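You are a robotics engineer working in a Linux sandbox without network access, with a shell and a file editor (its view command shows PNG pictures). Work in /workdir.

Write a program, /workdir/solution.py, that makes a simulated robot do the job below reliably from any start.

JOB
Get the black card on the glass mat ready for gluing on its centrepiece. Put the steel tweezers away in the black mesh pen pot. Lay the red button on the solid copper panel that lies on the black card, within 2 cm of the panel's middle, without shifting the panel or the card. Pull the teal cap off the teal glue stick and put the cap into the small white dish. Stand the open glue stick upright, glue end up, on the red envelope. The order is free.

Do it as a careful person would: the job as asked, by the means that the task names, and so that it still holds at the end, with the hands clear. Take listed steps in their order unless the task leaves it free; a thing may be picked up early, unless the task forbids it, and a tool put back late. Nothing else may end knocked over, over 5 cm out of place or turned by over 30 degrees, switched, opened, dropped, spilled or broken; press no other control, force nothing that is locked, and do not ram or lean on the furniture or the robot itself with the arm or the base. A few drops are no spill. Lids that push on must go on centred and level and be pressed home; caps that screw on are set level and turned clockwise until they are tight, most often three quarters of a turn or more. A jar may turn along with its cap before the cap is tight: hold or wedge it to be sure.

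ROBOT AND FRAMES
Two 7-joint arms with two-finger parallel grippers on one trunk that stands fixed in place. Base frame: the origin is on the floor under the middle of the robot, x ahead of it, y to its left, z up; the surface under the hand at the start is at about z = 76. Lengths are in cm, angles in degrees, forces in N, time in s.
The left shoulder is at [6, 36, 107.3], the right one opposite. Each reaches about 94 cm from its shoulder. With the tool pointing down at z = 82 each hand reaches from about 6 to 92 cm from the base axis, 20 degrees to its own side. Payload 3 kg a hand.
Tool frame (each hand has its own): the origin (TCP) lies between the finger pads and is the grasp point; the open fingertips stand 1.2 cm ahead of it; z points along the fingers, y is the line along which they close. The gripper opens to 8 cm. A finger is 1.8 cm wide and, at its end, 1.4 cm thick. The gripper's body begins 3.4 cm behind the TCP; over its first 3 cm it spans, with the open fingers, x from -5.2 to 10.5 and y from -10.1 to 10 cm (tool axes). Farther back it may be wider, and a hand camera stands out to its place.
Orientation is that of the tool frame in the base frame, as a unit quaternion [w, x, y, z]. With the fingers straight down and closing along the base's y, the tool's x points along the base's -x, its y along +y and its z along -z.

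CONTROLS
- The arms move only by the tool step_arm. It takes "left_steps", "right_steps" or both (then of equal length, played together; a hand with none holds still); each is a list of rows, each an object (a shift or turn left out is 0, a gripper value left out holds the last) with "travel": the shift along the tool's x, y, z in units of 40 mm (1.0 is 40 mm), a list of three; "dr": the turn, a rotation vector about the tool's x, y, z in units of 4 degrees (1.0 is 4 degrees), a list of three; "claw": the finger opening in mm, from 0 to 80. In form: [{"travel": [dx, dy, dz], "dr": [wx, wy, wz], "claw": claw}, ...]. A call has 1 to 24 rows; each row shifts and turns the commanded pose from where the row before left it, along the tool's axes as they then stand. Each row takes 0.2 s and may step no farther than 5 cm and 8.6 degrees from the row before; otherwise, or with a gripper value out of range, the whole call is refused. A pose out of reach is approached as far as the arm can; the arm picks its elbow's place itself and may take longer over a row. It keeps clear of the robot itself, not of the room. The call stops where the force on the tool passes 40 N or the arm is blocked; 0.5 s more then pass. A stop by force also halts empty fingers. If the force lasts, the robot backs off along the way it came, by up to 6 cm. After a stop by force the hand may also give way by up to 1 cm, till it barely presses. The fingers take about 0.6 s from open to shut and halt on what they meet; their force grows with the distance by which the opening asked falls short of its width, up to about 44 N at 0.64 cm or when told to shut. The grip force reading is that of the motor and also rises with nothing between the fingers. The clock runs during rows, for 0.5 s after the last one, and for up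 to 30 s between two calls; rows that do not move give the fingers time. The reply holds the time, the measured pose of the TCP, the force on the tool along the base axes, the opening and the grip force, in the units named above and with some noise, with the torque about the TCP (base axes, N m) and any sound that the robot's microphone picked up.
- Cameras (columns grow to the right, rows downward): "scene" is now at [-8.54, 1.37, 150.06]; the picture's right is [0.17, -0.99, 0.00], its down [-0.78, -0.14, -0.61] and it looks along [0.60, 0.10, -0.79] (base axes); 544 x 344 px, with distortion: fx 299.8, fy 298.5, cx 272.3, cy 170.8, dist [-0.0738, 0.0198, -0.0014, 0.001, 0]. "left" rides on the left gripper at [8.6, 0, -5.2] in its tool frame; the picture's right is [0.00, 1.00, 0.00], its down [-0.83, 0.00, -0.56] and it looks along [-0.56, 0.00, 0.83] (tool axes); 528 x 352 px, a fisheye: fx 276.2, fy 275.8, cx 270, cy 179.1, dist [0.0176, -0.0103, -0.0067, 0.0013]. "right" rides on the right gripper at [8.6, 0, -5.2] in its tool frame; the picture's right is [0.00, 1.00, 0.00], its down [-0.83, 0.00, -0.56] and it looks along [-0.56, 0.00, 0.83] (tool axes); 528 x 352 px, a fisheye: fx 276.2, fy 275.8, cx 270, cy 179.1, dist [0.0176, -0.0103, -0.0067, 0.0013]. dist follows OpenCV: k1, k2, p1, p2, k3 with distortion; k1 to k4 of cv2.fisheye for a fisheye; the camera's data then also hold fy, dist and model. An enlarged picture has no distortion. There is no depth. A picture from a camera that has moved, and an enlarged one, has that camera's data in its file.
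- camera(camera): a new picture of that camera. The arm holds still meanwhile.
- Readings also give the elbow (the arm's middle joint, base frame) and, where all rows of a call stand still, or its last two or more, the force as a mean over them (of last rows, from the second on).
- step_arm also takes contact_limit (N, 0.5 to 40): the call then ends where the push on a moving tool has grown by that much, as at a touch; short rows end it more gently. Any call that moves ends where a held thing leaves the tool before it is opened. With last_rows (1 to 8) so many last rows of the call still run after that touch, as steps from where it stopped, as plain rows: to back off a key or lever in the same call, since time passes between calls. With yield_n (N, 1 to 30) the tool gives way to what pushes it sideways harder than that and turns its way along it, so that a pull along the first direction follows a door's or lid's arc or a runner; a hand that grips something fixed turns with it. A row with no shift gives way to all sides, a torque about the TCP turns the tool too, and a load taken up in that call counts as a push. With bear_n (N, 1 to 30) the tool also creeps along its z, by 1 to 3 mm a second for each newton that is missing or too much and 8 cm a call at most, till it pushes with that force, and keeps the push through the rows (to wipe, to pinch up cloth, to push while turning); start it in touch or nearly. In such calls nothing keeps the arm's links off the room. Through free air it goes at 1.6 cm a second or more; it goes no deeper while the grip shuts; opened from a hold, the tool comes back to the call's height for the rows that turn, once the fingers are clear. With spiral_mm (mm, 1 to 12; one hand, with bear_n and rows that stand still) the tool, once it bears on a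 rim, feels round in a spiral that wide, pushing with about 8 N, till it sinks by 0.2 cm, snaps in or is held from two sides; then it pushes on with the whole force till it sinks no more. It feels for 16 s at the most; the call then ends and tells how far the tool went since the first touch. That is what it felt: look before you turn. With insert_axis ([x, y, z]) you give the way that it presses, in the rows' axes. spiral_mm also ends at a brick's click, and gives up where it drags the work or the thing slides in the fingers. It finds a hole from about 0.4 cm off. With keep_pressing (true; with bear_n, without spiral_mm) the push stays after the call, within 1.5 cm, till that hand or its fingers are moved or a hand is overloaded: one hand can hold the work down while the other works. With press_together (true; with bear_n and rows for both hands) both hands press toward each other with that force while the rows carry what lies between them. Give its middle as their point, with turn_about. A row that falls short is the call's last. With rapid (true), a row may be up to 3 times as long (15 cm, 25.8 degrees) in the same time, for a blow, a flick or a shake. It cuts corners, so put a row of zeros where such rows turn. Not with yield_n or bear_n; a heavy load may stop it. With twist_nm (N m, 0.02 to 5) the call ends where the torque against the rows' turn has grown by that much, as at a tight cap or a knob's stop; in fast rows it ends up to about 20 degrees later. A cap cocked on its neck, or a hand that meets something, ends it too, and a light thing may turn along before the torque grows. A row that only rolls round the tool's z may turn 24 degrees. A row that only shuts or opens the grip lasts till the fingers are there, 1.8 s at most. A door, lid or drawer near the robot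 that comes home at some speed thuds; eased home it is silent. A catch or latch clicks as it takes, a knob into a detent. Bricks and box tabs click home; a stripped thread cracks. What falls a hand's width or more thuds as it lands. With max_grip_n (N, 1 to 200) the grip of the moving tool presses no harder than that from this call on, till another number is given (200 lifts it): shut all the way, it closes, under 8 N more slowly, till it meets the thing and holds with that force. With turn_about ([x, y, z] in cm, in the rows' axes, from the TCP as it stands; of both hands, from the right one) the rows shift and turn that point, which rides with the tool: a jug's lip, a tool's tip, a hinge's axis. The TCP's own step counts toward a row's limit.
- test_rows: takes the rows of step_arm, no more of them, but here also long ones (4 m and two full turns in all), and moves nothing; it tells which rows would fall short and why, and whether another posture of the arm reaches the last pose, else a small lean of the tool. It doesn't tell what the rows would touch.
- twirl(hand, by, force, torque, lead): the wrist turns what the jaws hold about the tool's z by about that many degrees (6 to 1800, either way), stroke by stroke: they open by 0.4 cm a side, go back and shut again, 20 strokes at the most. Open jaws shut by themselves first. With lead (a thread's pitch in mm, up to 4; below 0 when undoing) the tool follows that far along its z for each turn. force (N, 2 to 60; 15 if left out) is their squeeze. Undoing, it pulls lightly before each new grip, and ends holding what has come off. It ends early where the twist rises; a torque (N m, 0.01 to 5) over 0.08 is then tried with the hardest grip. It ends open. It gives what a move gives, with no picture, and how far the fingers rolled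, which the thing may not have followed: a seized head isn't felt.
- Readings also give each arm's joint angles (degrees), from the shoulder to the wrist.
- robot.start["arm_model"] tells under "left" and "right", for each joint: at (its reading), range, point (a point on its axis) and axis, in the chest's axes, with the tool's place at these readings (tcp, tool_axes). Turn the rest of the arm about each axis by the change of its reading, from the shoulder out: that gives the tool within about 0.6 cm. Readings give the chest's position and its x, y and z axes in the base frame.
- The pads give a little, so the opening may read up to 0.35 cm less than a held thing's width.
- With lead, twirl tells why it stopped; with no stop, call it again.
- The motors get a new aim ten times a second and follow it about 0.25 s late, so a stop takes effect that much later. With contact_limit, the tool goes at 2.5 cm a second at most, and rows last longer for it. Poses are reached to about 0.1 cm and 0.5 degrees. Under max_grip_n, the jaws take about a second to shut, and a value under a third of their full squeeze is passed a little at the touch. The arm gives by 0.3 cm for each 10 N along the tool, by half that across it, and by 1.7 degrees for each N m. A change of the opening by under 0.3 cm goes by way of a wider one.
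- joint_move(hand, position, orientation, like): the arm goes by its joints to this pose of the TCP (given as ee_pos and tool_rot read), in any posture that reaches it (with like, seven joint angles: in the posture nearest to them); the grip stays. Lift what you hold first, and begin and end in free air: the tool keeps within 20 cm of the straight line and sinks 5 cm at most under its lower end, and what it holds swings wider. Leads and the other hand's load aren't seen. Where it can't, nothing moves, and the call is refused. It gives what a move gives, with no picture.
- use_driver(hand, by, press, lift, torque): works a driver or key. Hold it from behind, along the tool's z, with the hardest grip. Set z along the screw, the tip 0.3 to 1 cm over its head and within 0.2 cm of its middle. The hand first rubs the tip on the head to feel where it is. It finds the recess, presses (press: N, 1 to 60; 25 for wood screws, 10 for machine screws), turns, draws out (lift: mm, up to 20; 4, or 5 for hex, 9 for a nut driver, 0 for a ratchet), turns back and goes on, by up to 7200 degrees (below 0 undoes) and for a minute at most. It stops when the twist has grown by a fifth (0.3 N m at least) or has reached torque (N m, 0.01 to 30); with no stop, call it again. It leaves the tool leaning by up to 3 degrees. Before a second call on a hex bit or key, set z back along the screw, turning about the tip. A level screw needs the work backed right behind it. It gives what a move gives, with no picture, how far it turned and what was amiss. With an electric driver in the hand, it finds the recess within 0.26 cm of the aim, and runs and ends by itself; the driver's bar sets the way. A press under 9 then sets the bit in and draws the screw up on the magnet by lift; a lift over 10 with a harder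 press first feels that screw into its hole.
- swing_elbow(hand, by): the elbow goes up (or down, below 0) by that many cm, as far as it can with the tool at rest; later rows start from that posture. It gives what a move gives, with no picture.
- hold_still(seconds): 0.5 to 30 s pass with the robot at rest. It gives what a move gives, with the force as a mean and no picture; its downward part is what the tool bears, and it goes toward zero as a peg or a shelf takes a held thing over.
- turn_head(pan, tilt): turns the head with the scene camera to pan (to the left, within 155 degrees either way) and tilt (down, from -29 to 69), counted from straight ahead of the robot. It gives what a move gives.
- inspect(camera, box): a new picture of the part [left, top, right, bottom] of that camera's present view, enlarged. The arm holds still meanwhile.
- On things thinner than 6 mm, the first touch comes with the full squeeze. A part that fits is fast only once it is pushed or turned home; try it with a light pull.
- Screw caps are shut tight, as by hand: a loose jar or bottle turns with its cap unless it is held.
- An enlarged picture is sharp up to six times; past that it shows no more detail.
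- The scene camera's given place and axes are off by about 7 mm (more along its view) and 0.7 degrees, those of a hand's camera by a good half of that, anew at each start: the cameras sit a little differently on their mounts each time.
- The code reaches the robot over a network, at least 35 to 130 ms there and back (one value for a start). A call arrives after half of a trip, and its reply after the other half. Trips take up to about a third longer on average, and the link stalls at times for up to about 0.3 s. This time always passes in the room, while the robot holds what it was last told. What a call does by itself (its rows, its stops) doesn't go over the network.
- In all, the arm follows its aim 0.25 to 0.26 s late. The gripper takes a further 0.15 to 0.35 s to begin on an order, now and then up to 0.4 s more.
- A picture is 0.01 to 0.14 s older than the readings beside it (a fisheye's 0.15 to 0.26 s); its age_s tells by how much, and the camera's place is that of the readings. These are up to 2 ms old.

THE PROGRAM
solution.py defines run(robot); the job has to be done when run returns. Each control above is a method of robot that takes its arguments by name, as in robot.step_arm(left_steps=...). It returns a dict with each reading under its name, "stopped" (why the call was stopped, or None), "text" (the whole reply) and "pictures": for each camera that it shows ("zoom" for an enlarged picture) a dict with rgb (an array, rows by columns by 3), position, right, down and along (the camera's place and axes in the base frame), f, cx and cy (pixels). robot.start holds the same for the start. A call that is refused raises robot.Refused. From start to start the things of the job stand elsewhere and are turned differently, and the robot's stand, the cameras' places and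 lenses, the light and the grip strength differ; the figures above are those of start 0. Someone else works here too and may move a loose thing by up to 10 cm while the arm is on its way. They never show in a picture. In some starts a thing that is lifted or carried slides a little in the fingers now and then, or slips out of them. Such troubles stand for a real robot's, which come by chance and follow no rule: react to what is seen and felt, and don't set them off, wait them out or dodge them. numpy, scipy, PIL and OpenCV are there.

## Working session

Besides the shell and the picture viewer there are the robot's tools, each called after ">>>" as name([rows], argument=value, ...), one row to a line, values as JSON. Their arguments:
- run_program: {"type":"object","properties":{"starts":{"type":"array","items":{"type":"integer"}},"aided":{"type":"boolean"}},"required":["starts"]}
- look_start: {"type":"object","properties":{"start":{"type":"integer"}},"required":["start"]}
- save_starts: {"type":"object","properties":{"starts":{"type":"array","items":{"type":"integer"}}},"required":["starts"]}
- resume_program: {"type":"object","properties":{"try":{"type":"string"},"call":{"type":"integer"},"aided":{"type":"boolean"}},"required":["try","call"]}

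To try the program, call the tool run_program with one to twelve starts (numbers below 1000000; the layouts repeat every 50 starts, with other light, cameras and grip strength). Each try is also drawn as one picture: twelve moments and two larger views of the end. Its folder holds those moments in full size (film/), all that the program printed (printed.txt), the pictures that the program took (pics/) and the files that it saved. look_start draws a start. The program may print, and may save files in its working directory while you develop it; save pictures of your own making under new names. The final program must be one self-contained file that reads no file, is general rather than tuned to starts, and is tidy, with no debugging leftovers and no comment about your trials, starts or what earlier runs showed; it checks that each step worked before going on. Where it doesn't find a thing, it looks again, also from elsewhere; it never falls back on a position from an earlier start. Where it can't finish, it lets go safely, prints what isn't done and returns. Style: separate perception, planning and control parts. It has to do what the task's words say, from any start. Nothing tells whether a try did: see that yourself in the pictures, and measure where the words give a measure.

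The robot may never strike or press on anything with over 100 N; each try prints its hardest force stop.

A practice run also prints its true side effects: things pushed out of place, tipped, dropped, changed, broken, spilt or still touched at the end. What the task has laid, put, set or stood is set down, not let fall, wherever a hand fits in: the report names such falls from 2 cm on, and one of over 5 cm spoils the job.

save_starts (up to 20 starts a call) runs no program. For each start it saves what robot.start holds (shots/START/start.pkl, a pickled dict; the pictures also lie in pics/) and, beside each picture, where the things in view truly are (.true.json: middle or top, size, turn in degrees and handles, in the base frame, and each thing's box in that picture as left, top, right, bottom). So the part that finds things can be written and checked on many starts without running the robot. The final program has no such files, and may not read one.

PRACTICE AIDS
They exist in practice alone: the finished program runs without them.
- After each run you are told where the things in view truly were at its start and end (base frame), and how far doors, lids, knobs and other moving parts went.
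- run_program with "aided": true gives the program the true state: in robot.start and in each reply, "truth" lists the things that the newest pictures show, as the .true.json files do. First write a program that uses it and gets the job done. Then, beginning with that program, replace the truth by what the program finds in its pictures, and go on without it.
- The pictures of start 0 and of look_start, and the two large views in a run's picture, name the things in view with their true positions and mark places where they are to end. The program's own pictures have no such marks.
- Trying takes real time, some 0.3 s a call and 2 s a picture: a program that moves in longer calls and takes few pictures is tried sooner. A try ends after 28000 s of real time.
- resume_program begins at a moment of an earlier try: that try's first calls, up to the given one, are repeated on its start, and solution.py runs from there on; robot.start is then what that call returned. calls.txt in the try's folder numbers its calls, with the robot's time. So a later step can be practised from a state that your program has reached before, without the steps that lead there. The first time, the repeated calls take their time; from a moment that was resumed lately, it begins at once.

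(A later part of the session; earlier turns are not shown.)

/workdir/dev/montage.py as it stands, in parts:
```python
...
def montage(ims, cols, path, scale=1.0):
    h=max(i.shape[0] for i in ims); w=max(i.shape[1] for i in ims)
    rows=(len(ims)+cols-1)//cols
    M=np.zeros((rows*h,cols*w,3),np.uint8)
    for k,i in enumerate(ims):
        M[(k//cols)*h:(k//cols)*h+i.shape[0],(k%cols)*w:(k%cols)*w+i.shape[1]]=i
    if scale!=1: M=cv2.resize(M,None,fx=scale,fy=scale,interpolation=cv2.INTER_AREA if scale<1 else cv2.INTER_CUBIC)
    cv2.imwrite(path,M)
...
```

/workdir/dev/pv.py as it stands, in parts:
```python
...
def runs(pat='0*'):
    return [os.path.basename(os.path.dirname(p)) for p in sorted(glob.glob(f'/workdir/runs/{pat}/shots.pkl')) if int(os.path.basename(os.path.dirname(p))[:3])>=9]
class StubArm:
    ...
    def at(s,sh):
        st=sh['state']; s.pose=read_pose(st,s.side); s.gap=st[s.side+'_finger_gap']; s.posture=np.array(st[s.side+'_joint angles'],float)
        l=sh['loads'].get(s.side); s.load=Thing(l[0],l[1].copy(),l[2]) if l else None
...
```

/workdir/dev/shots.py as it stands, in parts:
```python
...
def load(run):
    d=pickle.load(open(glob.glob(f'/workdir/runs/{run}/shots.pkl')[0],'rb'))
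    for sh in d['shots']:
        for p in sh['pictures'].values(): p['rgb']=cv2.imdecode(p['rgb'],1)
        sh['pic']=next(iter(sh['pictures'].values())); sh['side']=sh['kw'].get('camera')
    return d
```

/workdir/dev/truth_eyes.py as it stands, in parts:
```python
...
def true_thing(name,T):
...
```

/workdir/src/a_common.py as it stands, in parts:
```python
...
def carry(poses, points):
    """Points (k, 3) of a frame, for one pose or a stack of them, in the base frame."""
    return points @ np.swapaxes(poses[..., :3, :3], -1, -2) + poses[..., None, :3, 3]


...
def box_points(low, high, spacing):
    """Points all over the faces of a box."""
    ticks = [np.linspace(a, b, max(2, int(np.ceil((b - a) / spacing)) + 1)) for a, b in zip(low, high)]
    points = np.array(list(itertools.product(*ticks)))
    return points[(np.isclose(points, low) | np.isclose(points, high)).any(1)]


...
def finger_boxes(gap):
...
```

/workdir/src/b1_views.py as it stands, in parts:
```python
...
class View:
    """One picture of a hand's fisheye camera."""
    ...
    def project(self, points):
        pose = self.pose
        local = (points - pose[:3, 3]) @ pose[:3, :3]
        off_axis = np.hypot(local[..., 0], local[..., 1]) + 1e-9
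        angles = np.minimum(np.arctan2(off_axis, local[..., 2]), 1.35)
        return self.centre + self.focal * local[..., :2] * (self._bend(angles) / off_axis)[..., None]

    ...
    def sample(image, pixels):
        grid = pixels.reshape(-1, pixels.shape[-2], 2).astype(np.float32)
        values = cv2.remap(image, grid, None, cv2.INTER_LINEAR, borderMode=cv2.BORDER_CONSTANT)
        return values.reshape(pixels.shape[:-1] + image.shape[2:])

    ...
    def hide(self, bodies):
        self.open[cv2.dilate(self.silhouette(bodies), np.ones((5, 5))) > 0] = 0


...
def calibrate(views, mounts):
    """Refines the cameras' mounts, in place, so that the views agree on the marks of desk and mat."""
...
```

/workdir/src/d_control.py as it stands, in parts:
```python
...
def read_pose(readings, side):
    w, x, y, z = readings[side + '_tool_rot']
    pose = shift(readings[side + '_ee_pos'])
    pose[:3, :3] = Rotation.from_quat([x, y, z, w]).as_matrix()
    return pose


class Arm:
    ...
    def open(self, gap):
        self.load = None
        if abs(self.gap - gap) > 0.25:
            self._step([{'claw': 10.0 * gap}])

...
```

```bash
cd /workdir && cat dev/truth_eyes.py dev/spy.py dev/pv.py dev/shots.py dev/t6.py dev/t7.py; printf '#!/bin/bash\ncd /workdir; OMP_NUM_THREADS=1 PYTHONPATH=dev:$PYTHONPATH exec python3 "$@"\n' > dev/py; dev/py dev/t7.py
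```

```text
# ---- dev: truth in place of perception
import pickle, time
np.set_printoptions(precision=2,suppress=True,linewidth=200)
TRUE_NAMES={'button':'button','tweezers':'steel craft tweezers','pot':'pen pot','stick':'glue stick','cap':'glue stick cap','dish':'small dish','panel':'copper spacer panel','envelope':'red envelope'}
def true_thing(name,T):
    t=T.get(TRUE_NAMES[name])
    if t is None: return None
    c=np.array(t['centre'],float); foot=t['foot_top_z'][0]
    if name=='tweezers': return Thing(name,shift(c)@turn(Z,t['yaw']+180))
    if name=='cap': return Thing(name,shift(c))
    if name=='envelope': return Thing(name,shift([c[0],c[1],foot])@turn(Z,t['yaw']))
    th=Thing(name,shift([c[0],c[1],foot]))
    if name=='stick':
        cap=T.get('glue stick cap'); th.capped=cap is None or np.linalg.norm(np.array(cap['centre'])-c)<4.2
    if name=='pot':
        for col in ('red','yellow'):
            a,b=T.get(col+' gel pen'),T.get(col+' gel pen cap')
            if a is None: continue
            a0=np.array(a['centre'])
            d=unit(np.array(b['centre'])-a0) if b else heading(a['yaw'])*np.sin(np.radians(a['tilt']))+Z*np.cos(np.radians(a['tilt']))
            th.pens.append((a0-6.7*d,a0+7.3*d))
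    return th
class Eyes:
    def __init__(s,robot,arms): s.robot=robot; s.arms=arms; s.T={}
    def take(s,arm):
        rep=s.robot.camera(camera=arm.side); new={t['name']:t for t in rep['truth']}; s.T.update(new); return new
    def calibrate(s,views): pass
    def survey(s,views,things,held):
        out={n:true_thing(n,s.T) for n in TRUE_NAMES if n not in held}
        out={n:t for n,t in out.items() if t is not None}
        if 'stick' in out and out['stick'].capped or any(a.load and a.load.capped for a in s.arms): out.pop('cap',None)
        return out
    def close_look(s,arm,name,things):
        new=s.take(arm)
        return {n:true_thing(n,s.T) for n in (name,'pot') if TRUE_NAMES[n] in new}
    def look_at_load(s,holder,taker):
        s.take(holder); s.take(taker); return holder.load
# ---- dev: log every call
import pickle, time, traceback
np.set_printoptions(precision=2,suppress=True,linewidth=200)
_NAMES={'button':'button','tweezers':'steel craft tweezers','pot':'pen pot','stick':'glue stick','cap':'glue stick cap','dish':'small dish','panel':'copper spacer panel','envelope':'red envelope'}
class Spy:
    def __init__(s,robot):
        s.r=robot; s.start=robot.start; s.Refused=robot.Refused; s.n=0; s.log=open('calls.log','w'); s.shots=[]; s.job=None; s.state=dict(robot.start); s.seen={}; s.t0=time.process_time()
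    def __getattr__(s,name):
        f=getattr(s.r,name)
        def g(**kw):
            s.n+=1
            try: rep=f(**kw)
            except s.Refused as e:
                s.log.write(f'{s.n} {name} REFUSED {e}\n'); print(f'[{s.n}] REFUSED {name} {e}'); raise
            s.state.update(rep)
            who=kw.get('hand') or ('left' if 'left_steps' in kw else 'right' if 'right_steps' in kw else None)
            stack=[fr.name for fr in traceback.extract_stack()[:-1] if fr.name not in ('<module>','run','_step','_run','<lambda>')][-4:]
            line=f'{s.n} t={s.state["time_s"]} {name} {">".join(stack)}'
            if who: line+=f' {who} {rep[who+"_ee_pos"]} gap {rep[who+"_finger_gap"]} F {rep[who+"_contact_force"]} J {[round(j) for j in rep[who+"_joint angles"]]} {rep["stopped"] or ""} {rep.get("heard","")}'
            T={t['name']:t for t in rep.get('truth',[])} if rep.get('pictures') else {}
            if rep.get('heard') and rep['heard']!='pop': print(f'[{s.n}] heard {rep["heard"]}')
            if rep.get('pictures'):
                loads={a.side:(a.load.name,a.load.pose.copy(),a.load.capped) for a in s.job.arms if a.load} if s.job else {}
                s.shots.append(dict(n=s.n,kw=kw,stack=stack,pictures=rep['pictures'],truth=T,loads=loads,state={k:v for k,v in s.state.items() if k not in('pictures','truth','text','arm_model')}))
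                for side,(nm,pose,_) in loads.items():
                    t=T.get(_NAMES[nm])
                    if t:
                        tool=read_pose(s.state,side); mid=pose[:3,3]+pose[:3,2]*{'stick':4.35,'button':0.2}.get(nm,0)
                        err=(inverse(tool)@np.r_[t['centre'],1])[:3]-mid
                        line+=f' | {nm} in {side}: off {err} tilt {t["tilt"]}'
                        if np.abs(err).max()>0.4: print(f'[{s.n}] ~~ {nm} in {side} off {err} tilt {t["tilt"]}')
                for nm,t in T.items():
                    if nm in s.seen and np.linalg.norm(np.array(t['centre'])-s.seen[nm])>0.25 and nm not in [_NAMES[k] for k in ('button','tweezers','stick','cap')]+['tweezer leg'] and 'gel pen' not in nm: print(f'[{s.n}] ~~ {nm} moved {s.seen[nm]} -> {t["centre"]}')
                    s.seen[nm]=np.array(t['centre'])
            s.log.write(line+'\n'); s.log.flush()
            return rep
        return g
def run(robot):
    global say
    spy=Spy(robot)
    say=lambda text: print(f'[{spy.n}] {text}')
    try:
        spy.job=job=Job(spy); job.run()
    finally:
        for sh in spy.shots:
            for p in sh['pictures'].values(): p['rgb']=cv2.imencode('.png',p['rgb'])[1]
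        pickle.dump(dict(shots=spy.shots,arm_model=robot.start.get('arm_model')),open('shots.pkl','wb'))
        print('cpu',round(time.process_time()-spy.t0,1))
# offline harness for perception
import sys,glob,time,pickle
sys.path.insert(0,'/workdir/dev')
from shots import load; from montage import montage
import os
for f in ['src/a_common.py']+sorted(glob.glob('/workdir/src/b*.py'))+['src/c_planning.py','src/c2_grips.py','src/d_control.py']:
    exec(compile(open(os.path.join('/workdir',f)).read(),f,'exec'),globals())
exec(open('/workdir/dev/truth_eyes.py').read().split('class Eyes')[0])
def runs(pat='0*'):
    return [os.path.basename(os.path.dirname(p)) for p in sorted(glob.glob(f'/workdir/runs/{pat}/shots.pkl')) if int(os.path.basename(os.path.dirname(p))[:3])>=9]
class StubArm:
    def __init__(s,side,d): s.side=side; s.model=ArmModel(d['arm_model'][side],np.array(d['shots'][0]['state']['chest position']))
    def at(s,sh):
        st=sh['state']; s.pose=read_pose(st,s.side); s.gap=st[s.side+'_finger_gap']; s.posture=np.array(st[s.side+'_joint angles'],float)
        l=sh['loads'].get(s.side); s.load=Thing(l[0],l[1].copy(),l[2]) if l else None
def rgb8(v): return np.clip(v.rgb,0,255).astype(np.uint8)[...,::-1].copy()
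import pickle,cv2,numpy as np,glob
def load(run):
    d=pickle.load(open(glob.glob(f'/workdir/runs/{run}/shots.pkl')[0],'rb'))
    for sh in d['shots']:
        for p in sh['pictures'].values(): p['rgb']=cv2.imdecode(p['rgb'],1)
        sh['pic']=next(iter(sh['pictures'].values())); sh['side']=sh['kw'].get('camera')
    return d
from pv import *
for r in runs():
    d=load(r); M={'left':np.eye(4),'right':np.eye(4)}; V=[]
    for sh in d['shots']:
        if sh['stack'][-3]!='survey': break
        v=View(sh['pic'],M[sh['side']]); st=sh['state']; T=read_pose(st,sh['side'])
        v.hide([carry(T,box_points(*b,9)) for b in finger_boxes(st[sh['side']+'_finger_gap'])+HAND_BOXES[:1]]); V.append(v)
    t0=time.time(); x,res,S=calibrate(V,list(M.values()))
    print(r,len(V),x,len(res)//2,'med',np.median(abs(res)).round(3),'in',(abs(res)<0.15).mean().round(2),'wood',sum((s[4]==DESK).sum() for s in S),round(time.time()-t0,1))
    # triangulated heights
    H={DESK:[],MAT:[]}
    for a,ia,b,ib,lv in S:
        g0=(hit_level(a.pose,ia,76)-hit_level(b.pose,ib,76))[:,:2]; g1=(hit_level(a.pose,ia,77)-hit_level(b.pose,ib,77))[:,:2]-g0
        z=76-(g0*g1).sum(1)/(g1*g1).sum(1)
        for L in H: H[L]+=list(z[lv==L])
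    print('     heights',[np.percentile(h,[25,50,75]) for h in H.values()])
g=desk_grid(0.14,76.25); ims=[]
for v in V:
    m=desk_map(v,g); ims.append(np.clip(np.dstack([128+m['detail']*600]*3)*np.dstack([m['valid']*0.5+0.5,m['valid']*0.5+0.5,m['wood']*0.2+0.8]),0,255).astype(np.uint8))
montage(ims[:3]+[(rgb8(v)*(0.4+0.6*v.open[...,None])).astype(np.uint8) for v in V[:3]],3,'view/a.png',0.75)
from pv import *
from collections import defaultdict
C=defaultdict(list); W=[]
def disc(c,r,z): return np.array([[c[0]+q*r*np.cos(a),c[1]+q*r*np.sin(a),z] for q in (0.3,0.6,1) for a in np.arange(8)*np.pi/4])
for r in runs():
    d=load(r); M={'left':np.eye(4),'right':np.eye(4)}; V=[]
    for sh in d['shots']:
        v=View(sh['pic'],M[sh['side']]); st=sh['state']; T=read_pose(st,sh['side'])
        v.hide([carry(T,box_points(*b,9)) for b in finger_boxes(st[sh['side']+'_finger_gap'])]); V.append(v)
    n=sum(1 for _ in itertools.takewhile(lambda sh: sh['stack'][-3]=='survey',d['shots']))
    calibrate(V[:n],list(M.values()))
    ws=defaultdict(list)
    for v,sh in zip(V,d['shots']):
        g=desk_grid(1.0,76); g=g[(g[...,0]>24)&(g[...,0]<44)&(g[...,1]>-30)&(g[...,1]<40)]; px=v.project(g); ok=v.sample(v.open,px)>.99
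        if ok.sum()>300: ws[sh['side']].append(np.median(v.sample(v.rgb,px)[ok],0))
    for side in ws:
        w=np.array(ws[side]); ch=w/w.sum(1,keepdims=True); print(r,side,np.median(ch,0)*100,ch.std(0)*100,'lum',np.percentile(w.mean(1),[0,50,100]).round())
    for v,sh in zip(V,d['shots']):
        if sh['loads'] or 'meet' in sh['stack']: continue
        w=np.median(ws[sh['side']],0); gain=WOOD/(w/w.sum()); T=sh['truth']
        ref=np.percentile(v.rgb[v.open>0].mean(1),70)
        def add(k,P):
            px=v.project(P); ok=v.sample(v.open,px)>.99
            if ok.all() and np.linalg.norm(P[0]-v.eye)<45: C[k].append(np.median(v.sample(v.rgb,px),0)*gain/ref)
        for k,nm,rad,dz in (('button','button',0.7,0),('env','red envelope',4,0),('copper','copper spacer panel',3.2,0),('dish','small dish',4.5,0),('cap','glue stick cap',0.5,0),('potbase','pen pot',3.2,-0.2),('tw','steel craft tweezers',0.3,-0.1),('ycap','yellow gel pen cap',0.1,0),('rcap','red gel pen cap',0.1,0),('barrel','red gel pen',0.1,0)):
            if nm in T:
                t=T[nm]; z=t['centre'][2] if k in ('cap','ycap','rcap','barrel') else t['foot_top_z'][0]+0.3 if k=='potbase' else t['foot_top_z'][1]+dz
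                if k=='tw' and t['tilt']>5: continue
                add(k,disc(t['centre'],rad,z))
        if 'copper spacer panel' in T:
            c=np.array(T['copper spacer panel']['centre']); add('card',c+np.array([[u,s*4.6,0] for u in range(-4,5) for s in (-1,1)])); add('mat',disc(c+[5,18,0],5,76.5)); add('matR',disc(c+[16,-17,0],3,76.5)); add('wood',disc(c+[-25,0,0],5,76))
for k,c in C.items():
    c=np.array(c); R,G,B=c.T; mx=c.max(1); sat=(mx-c.min(1))/mx; hue=np.degrees(np.arctan2(np.sqrt(3)*(G-B),2*R-G-B)); P=[2,15,50,85,98]
    print(f'{k:8}',len(c),'hue',np.percentile(hue if k not in('cap','mat','matR') else hue%360,P).round(),'sat',np.percentile(sat,P),'lum',np.percentile(c.mean(1),P))
009_start0 left [40.88 34.15 25.02] [0.67 0.24 0.63] lum [ 80. 105. 133.]
009_start0 right [41.95 33.14 25.  ] [0.64 0.31 0.7 ] lum [ 92. 109. 124.]
009_start1 left [41.46 33.31 25.16] [0.92 0.16 1.03] lum [102. 112. 118.]
009_start1 right [40.92 33.58 25.55] [0.39 0.23 0.44] lum [111. 123. 137.]
009_start2 left [42.31 34.06 23.53] [0.44 0.14 0.49] lum [ 80.  97. 102.]
009_start2 right [43.16 33.34 23.61] [0.57 0.77 0.64] lum [ 98. 110. 121.]
009_start3 left [41.49 33.67 24.85] [1.06 0.4  0.99] lum [100. 124. 138.]
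009_start3 right [40.29 33.92 25.85] [0.98 0.74 0.46] lum [100. 147. 185.]
010_start10 left [41.9  33.13 24.93] [1.33 0.35 1.04] lum [ 76. 130. 161.]
010_start10 right [40.82 33.31 25.65] [3.9  2.62 1.36] lum [ 83. 121. 135.]
010_start12 left [41.52 33.78 24.7 ] [0.27 0.13 0.13] lum [115. 123. 130.]
010_start12 right [41.1 33.9 25. ] [0.07 0.06 0.13] lum [135. 137. 138.]
010_start14 left [39.34 34.04 27.24] [1.99 2.15 1.15] lum [ 49.  91. 108.]
010_start14 right [38.12 34.12 27.81] [1.92 1.23 0.75] lum [ 72. 106. 120.]
010_start18 left [41.34 33.94 24.79] [0.58 0.15 0.68] lum [ 85. 114. 139.]
010_start18 right [41.72 33.8  24.41] [0.3  0.23 0.44] lum [103. 118. 145.]
010_start21 left [39.11 34.3  26.5 ] [0.29 0.18 0.26] lum [100. 128. 163.]
010_start21 right [41.32 33.77 24.9 ] [0.21 0.25 0.46] lum [ 99. 123. 129.]
010_start24 left [40.12 33.8  26.15] [0.62 0.17 0.58] lum [ 78. 114. 137.]
010_start24 right [40.4  33.98 25.88] [0.35 0.94 0.97] lum [ 79. 106. 139.]
010_start28 left [41.98 33.51 24.45] [1.   0.55 0.62] lum [ 74.  88. 109.]
010_start28 right [40.81 33.8  25.34] [0.43 0.15 0.39] lum [ 90. 103. 132.]
010_start4 left [41.44 33.85 24.76] [1.13 0.17 1.18] lum [ 84.  97. 125.]
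010_start4 right [40.98 33.97 25.14] [0.48 0.33 0.45] lum [105. 116. 149.]
copper   116 hue [12. 14. 17. 19. 21.] sat [0.71 0.77 0.8  0.84 0.85] lum [0.31 0.35 0.43 0.62 0.85]
dish     63 hue [36. 43. 51. 57. 70.] sat [0.07 0.1  0.13 0.17 0.22] lum [0.95 1.04 1.18 1.37 1.51]
card     104 hue [-29.  14.  26.  45.  95.] sat [0.02 0.07 0.15 0.29 0.43] lum [0.14 0.17 0.19 0.24 0.28]
mat      30 hue [38. 41. 54. 70. 80.] sat [0.02 0.05 0.07 0.11 0.23] lum [0.7  0.73 0.79 0.84 0.87]
matR     62 hue [ 47.  68.  81.  98. 126.] sat [0.04 0.07 0.09 0.11 0.15] lum [0.74 0.8  0.84 0.88 0.98]
button   144 hue [ 2.  3.  3.  4. 13.] sat [0.45 0.7  0.79 0.83 0.86] lum [0.34 0.47 0.53 0.64 0.98]
env      71 hue [-2. -1. -1.  1.  1.] sat [0.64 0.65 0.7  0.71 0.72] lum [0.36 0.41 0.48 0.55 0.6 ]
ycap     76 hue [ 1. 27. 38. 40. 41.] sat [0.56 0.67 0.71 0.75 0.81] lum [0.3  0.38 0.58 0.74 0.86]
rcap     79 hue [ 0.  1.  3. 36. 39.] sat [0.61 0.68 0.73 0.79 0.86] lum [0.17 0.3  0.37 0.56 0.81]
wood     88 hue [-1. 32. 36. 38. 47.] sat [0.25 0.41 0.46 0.51 0.71] lum [0.4  0.58 0.97 1.07 1.17]
cap      88 hue [153. 165. 174. 176. 178.] sat [0.3  0.39 0.49 0.54 0.55] lum [0.3  0.38 0.5  0.57 0.75]
potbase  103 hue [15. 25. 38. 46. 58.] sat [0.08 0.11 0.15 0.23 0.32] lum [0.17 0.21 0.28 0.4  0.5 ]
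barrel   100 hue [32. 36. 44. 55. 66.] sat [0.08 0.1  0.15 0.28 0.54] lum [0.23 0.41 0.83 1.05 1.23]
tw       39 hue [-44.  11.  28.  43.  69.] sat [0.01 0.04 0.07 0.11 0.17] lum [0.45 0.49 0.65 0.75 0.81]
```

```bash
cd /workdir && cat > dev/t8.py <<'E'
from pv import *
d=load(sys.argv[1]); 
for i,sh in enumerate(d['shots']): print(i,sh['n'],sh['side'],sh['stack'][-3:],list(sh['loads']))
idx=[int(a) for a in sys.argv[2:]]
montage([d['shots'][i]['pic']['rgb'][...,::-1].copy() for i in idx],3,'view/a.png',1.0)
E
dev/py dev/t8.py 010_start4 0 1 2 3 4 5; cat dev/montage.py
```

```text
0 5 left ['survey', 'tour', 'take'] []
1 7 left ['survey', 'tour', 'take'] []
2 10 left ['survey', 'tour', 'take'] []
3 14 right ['survey', 'tour', 'take'] []
4 16 right ['survey', 'tour', 'take'] []
5 19 right ['survey', 'tour', 'take'] []
6 24 right ['look_again', 'close_look', 'take'] []
7 26 right ['look_again', 'close_look', 'take'] []
8 34 right ['look_again', 'close_look', 'take'] ['right']
9 36 right ['look_again', 'close_look', 'take'] ['right']
10 42 right ['look_again', 'close_look', 'take'] []
11 45 right ['look_again', 'close_look', 'take'] []
12 47 right ['look_again', 'close_look', 'take'] []
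13 50 right ['look_again', 'close_look', 'take'] []
14 52 right ['look_again', 'close_look', 'take'] []
15 61 right ['meet', 'look_at_load', 'take'] ['right']
16 62 left ['meet', 'look_at_load', 'take'] ['right']
17 71 left ['look_again', 'close_look', 'take'] ['left']
18 74 left ['look_again', 'close_look', 'take'] ['left']
19 79 left ['look_again', 'close_look', 'take'] []
20 84 right ['look_again', 'close_look', 'take'] []
21 86 right ['look_again', 'close_look', 'take'] []
22 95 right ['meet', 'look_at_load', 'take'] ['right']
23 96 left ['meet', 'look_at_load', 'take'] ['right']
24 104 left ['look_again', 'close_look', 'take'] ['left', 'right']
25 106 left ['look_again', 'close_look', 'take'] ['left', 'right']
26 111 left ['look_again', 'close_look', 'take'] ['right']
27 115 right ['look_again', 'close_look', 'take'] ['right']
28 117 right ['look_again', 'close_look', 'take'] ['right']
29 122 right ['look_again', 'close_look', 'take'] []
30 127 left ['survey', 'tour', 'take'] []
31 129 left ['survey', 'tour', 'take'] []
32 132 left ['survey', 'tour', 'take'] []
33 137 right ['survey', 'tour', 'take'] []
34 139 right ['survey', 'tour', 'take'] []
35 142 right ['survey', 'tour', 'take'] []
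import sys, cv2, numpy as np
def montage(ims, cols, path, scale=1.0):
    h=max(i.shape[0] for i in ims); w=max(i.shape[1] for i in ims)
    rows=(len(ims)+cols-1)//cols
    M=np.zeros((rows*h,cols*w,3),np.uint8)
    for k,i in enumerate(ims):
        M[(k//cols)*h:(k//cols)*h+i.shape[0],(k%cols)*w:(k%cols)*w+i.shape[1]]=i
    if scale!=1: M=cv2.resize(M,None,fx=scale,fy=scale,interpolation=cv2.INTER_AREA if scale<1 else cv2.INTER_CUBIC)
    cv2.imwrite(path,M)
if __name__=='__main__':
    out=sys.argv[1]; cols=int(sys.argv[2]); sc=float(sys.argv[3])
    montage([cv2.imread(p) for p in sys.argv[4:]],cols,out,sc)
```

View /workdir/view/a.png

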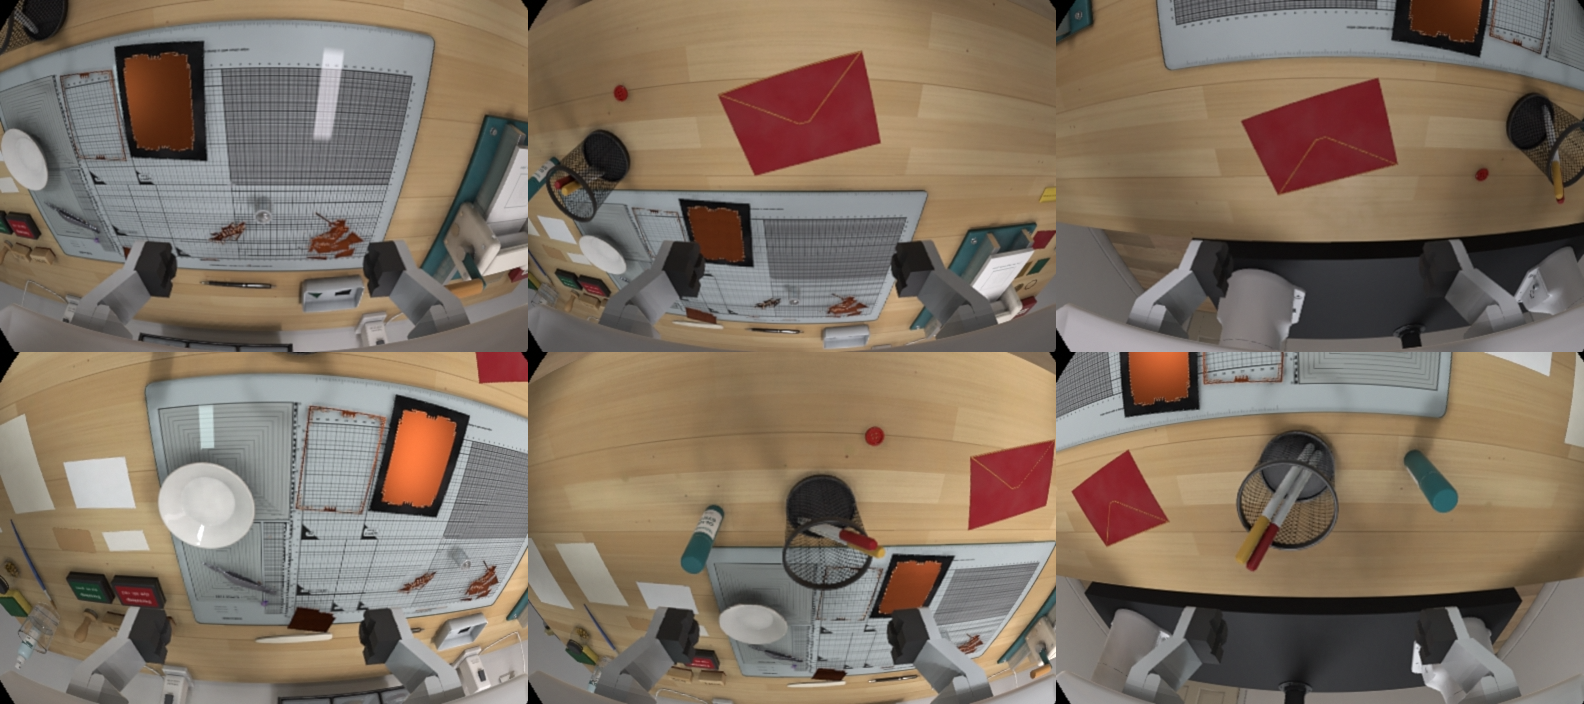

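```bash
cd /workdir && dev/py dev/t8.py 010_start4 6 7 8 9 10 13 14 15 16 >/dev/null; cp view/a.png view/b.png;  dev/py dev/t8.py 010_start4 17 18 19 20 21 22 23 24 25 26 27 29 >/dev/null
```

```text
(no output)
```

View /workdir/view/b.png

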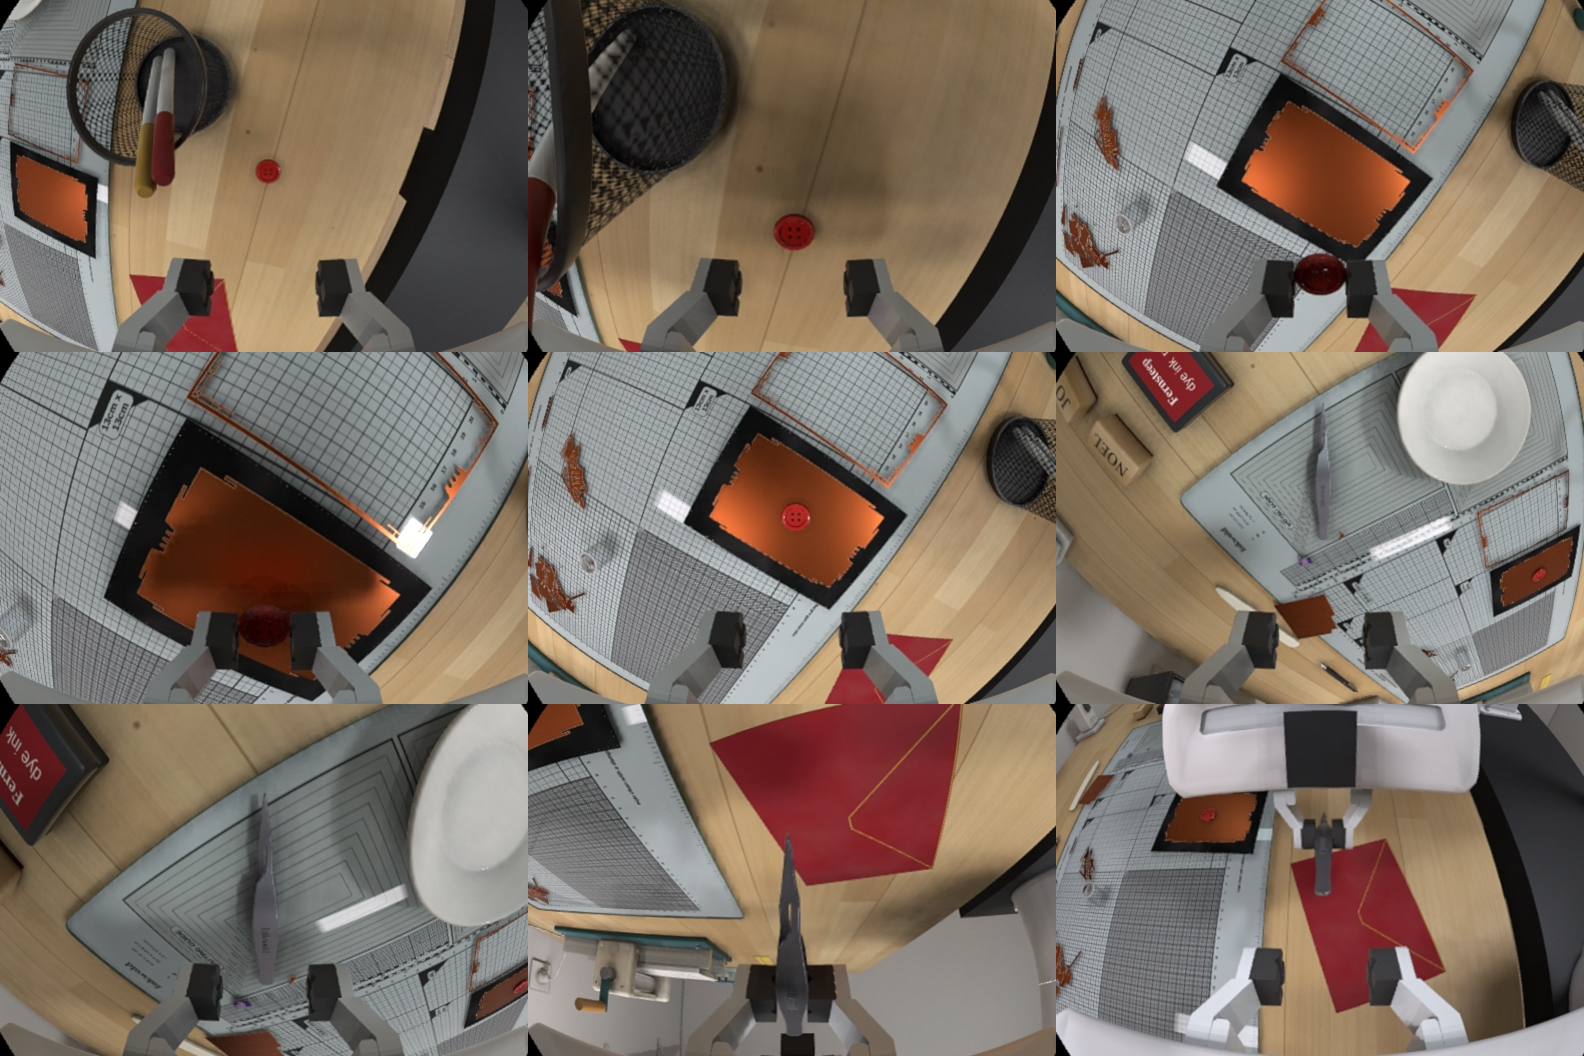

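View /workdir/view/a.png

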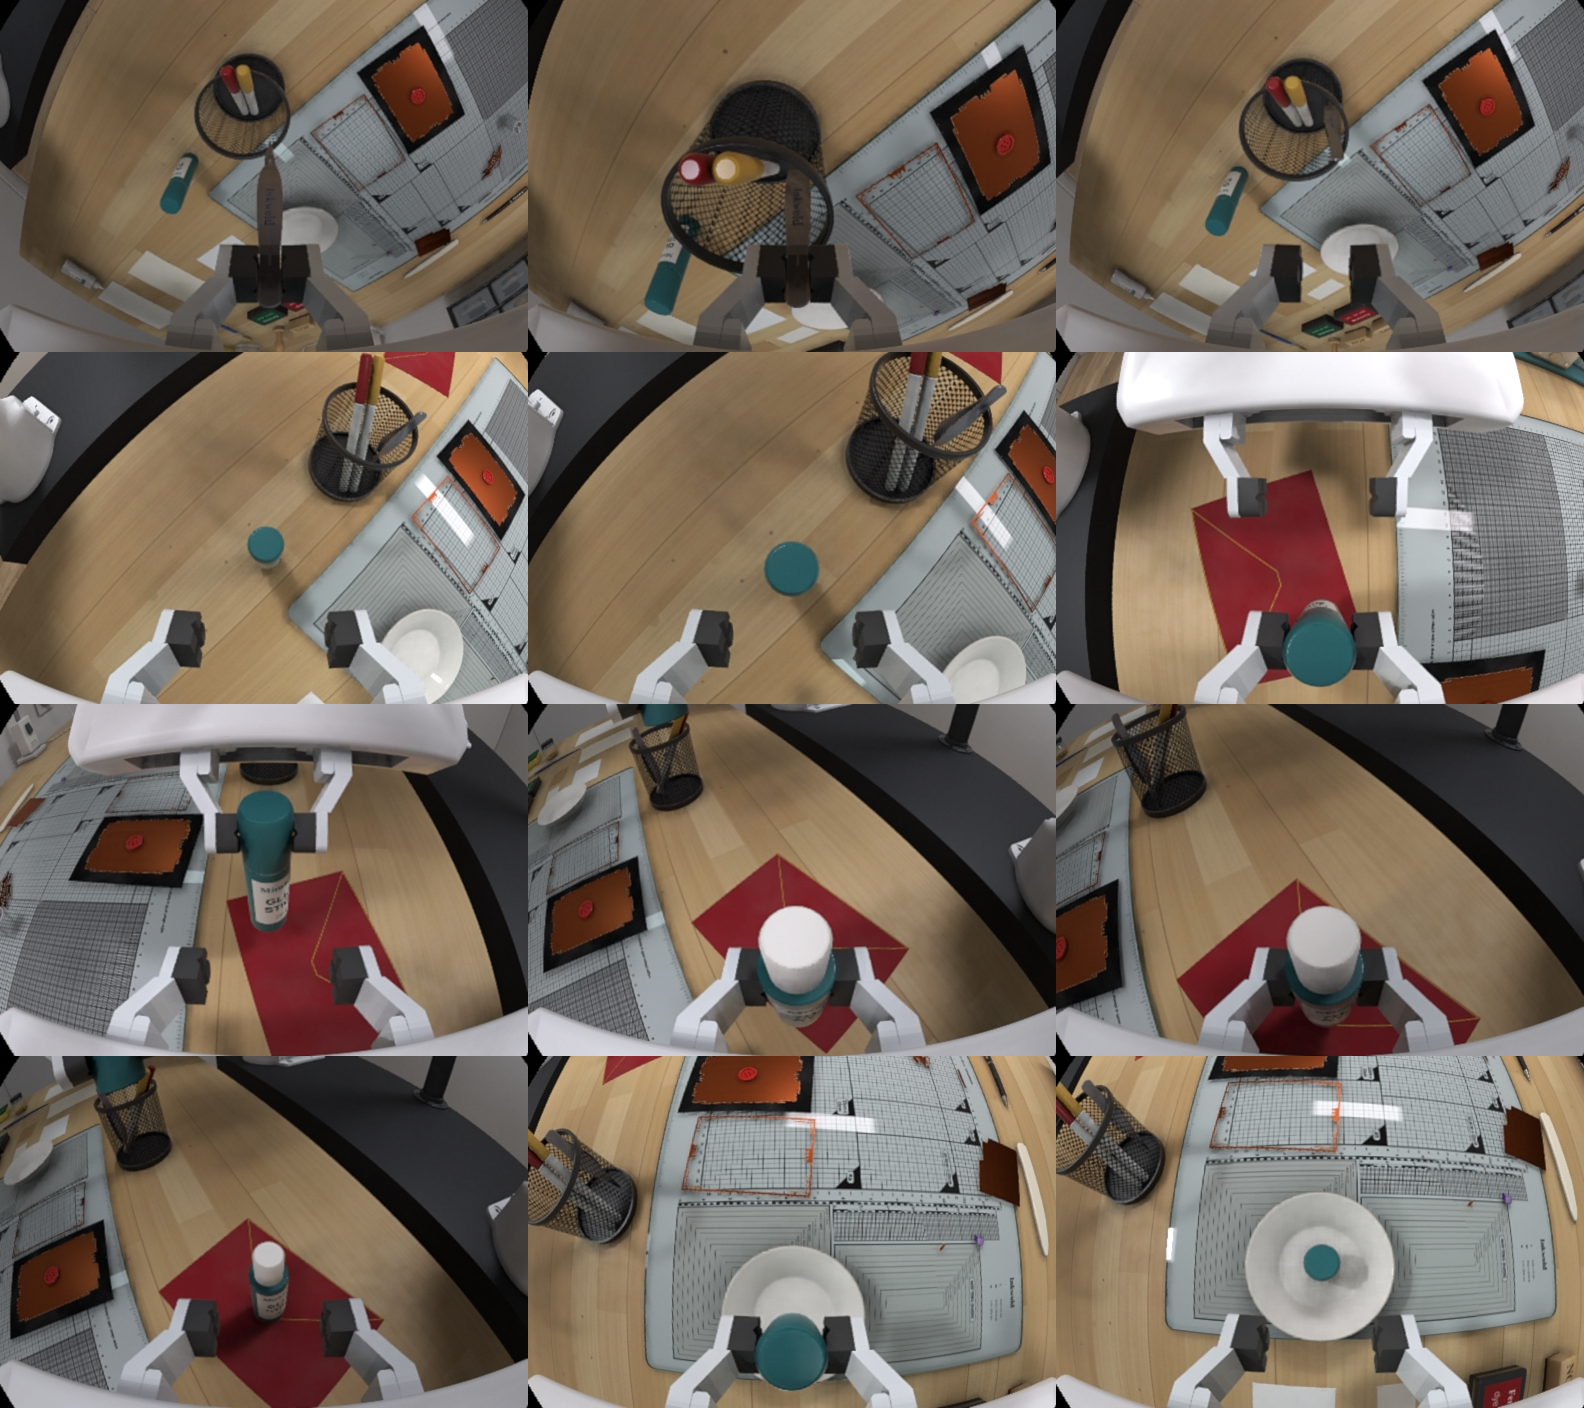

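```bash
cd /workdir && cat > dev/cache.py <<'E'
from pv import *
# calibrates every run once and keeps the mounts
for r in runs():
    p=f'runs/{r}/mounts.pkl'
    if os.path.exists(p): continue
    d=load(r); M={'left':np.eye(4),'right':np.eye(4)}; V=[]
    for sh in itertools.takewhile(lambda sh: sh['stack'][-3]=='survey',d['shots']):
        v=View(sh['pic'],M[sh['side']]); st=sh['state']; T=read_pose(st,sh['side'])
        v.hide([carry(T,box_points(*b,9)) for b in finger_boxes(st[sh['side']+'_finger_gap'])]); V.append(v)
    calibrate(V,list(M.values())); pickle.dump(M,open(p,'wb'))
E
dev/py dev/cache.py; cat > dev/t9.py <<'E'
from pv import *
rows=[]
for r in runs():
    d=load(r); M=pickle.load(open(f'runs/{r}/mounts.pkl','rb')); ims=[]
    for sh in d['shots']:
        t=true_thing('tweezers',sh['truth'])
        if t is None or sh['loads'] or t.at[2]>77.5: continue
        v=View(sh['pic'],M[sh['side']]); dist=np.linalg.norm(t.at-v.eye)
        g=np.stack(np.broadcast_arrays(np.arange(-8,8,0.05),np.arange(-2.5,2.5,0.05)[:,None],0.2),-1)
        px=v.project(carry(t.pose,g.reshape(-1,3)).reshape(g.shape))
        if v.sample(v.open,px).mean()<0.9: continue
        im=v.sample(v.rgb,px); im=np.clip(im*150/np.median(im),0,255).astype(np.uint8)[...,::-1].copy(); cv2.putText(im,f'{r[4:]} {dist:.0f} {sh["stack"][-3][:1]}',(2,12),0,0.4,(0,0,255))
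        ims.append((dist,im))
    ims.sort(key=lambda a:a[0]); ims=[i for _,i in ims][:5]
    rows+=ims+[np.zeros_like(ims[0])]*(5-len(ims))
montage(rows,5,'view/a.png')
E
dev/py dev/t9.py
```

```text
(no output)
```

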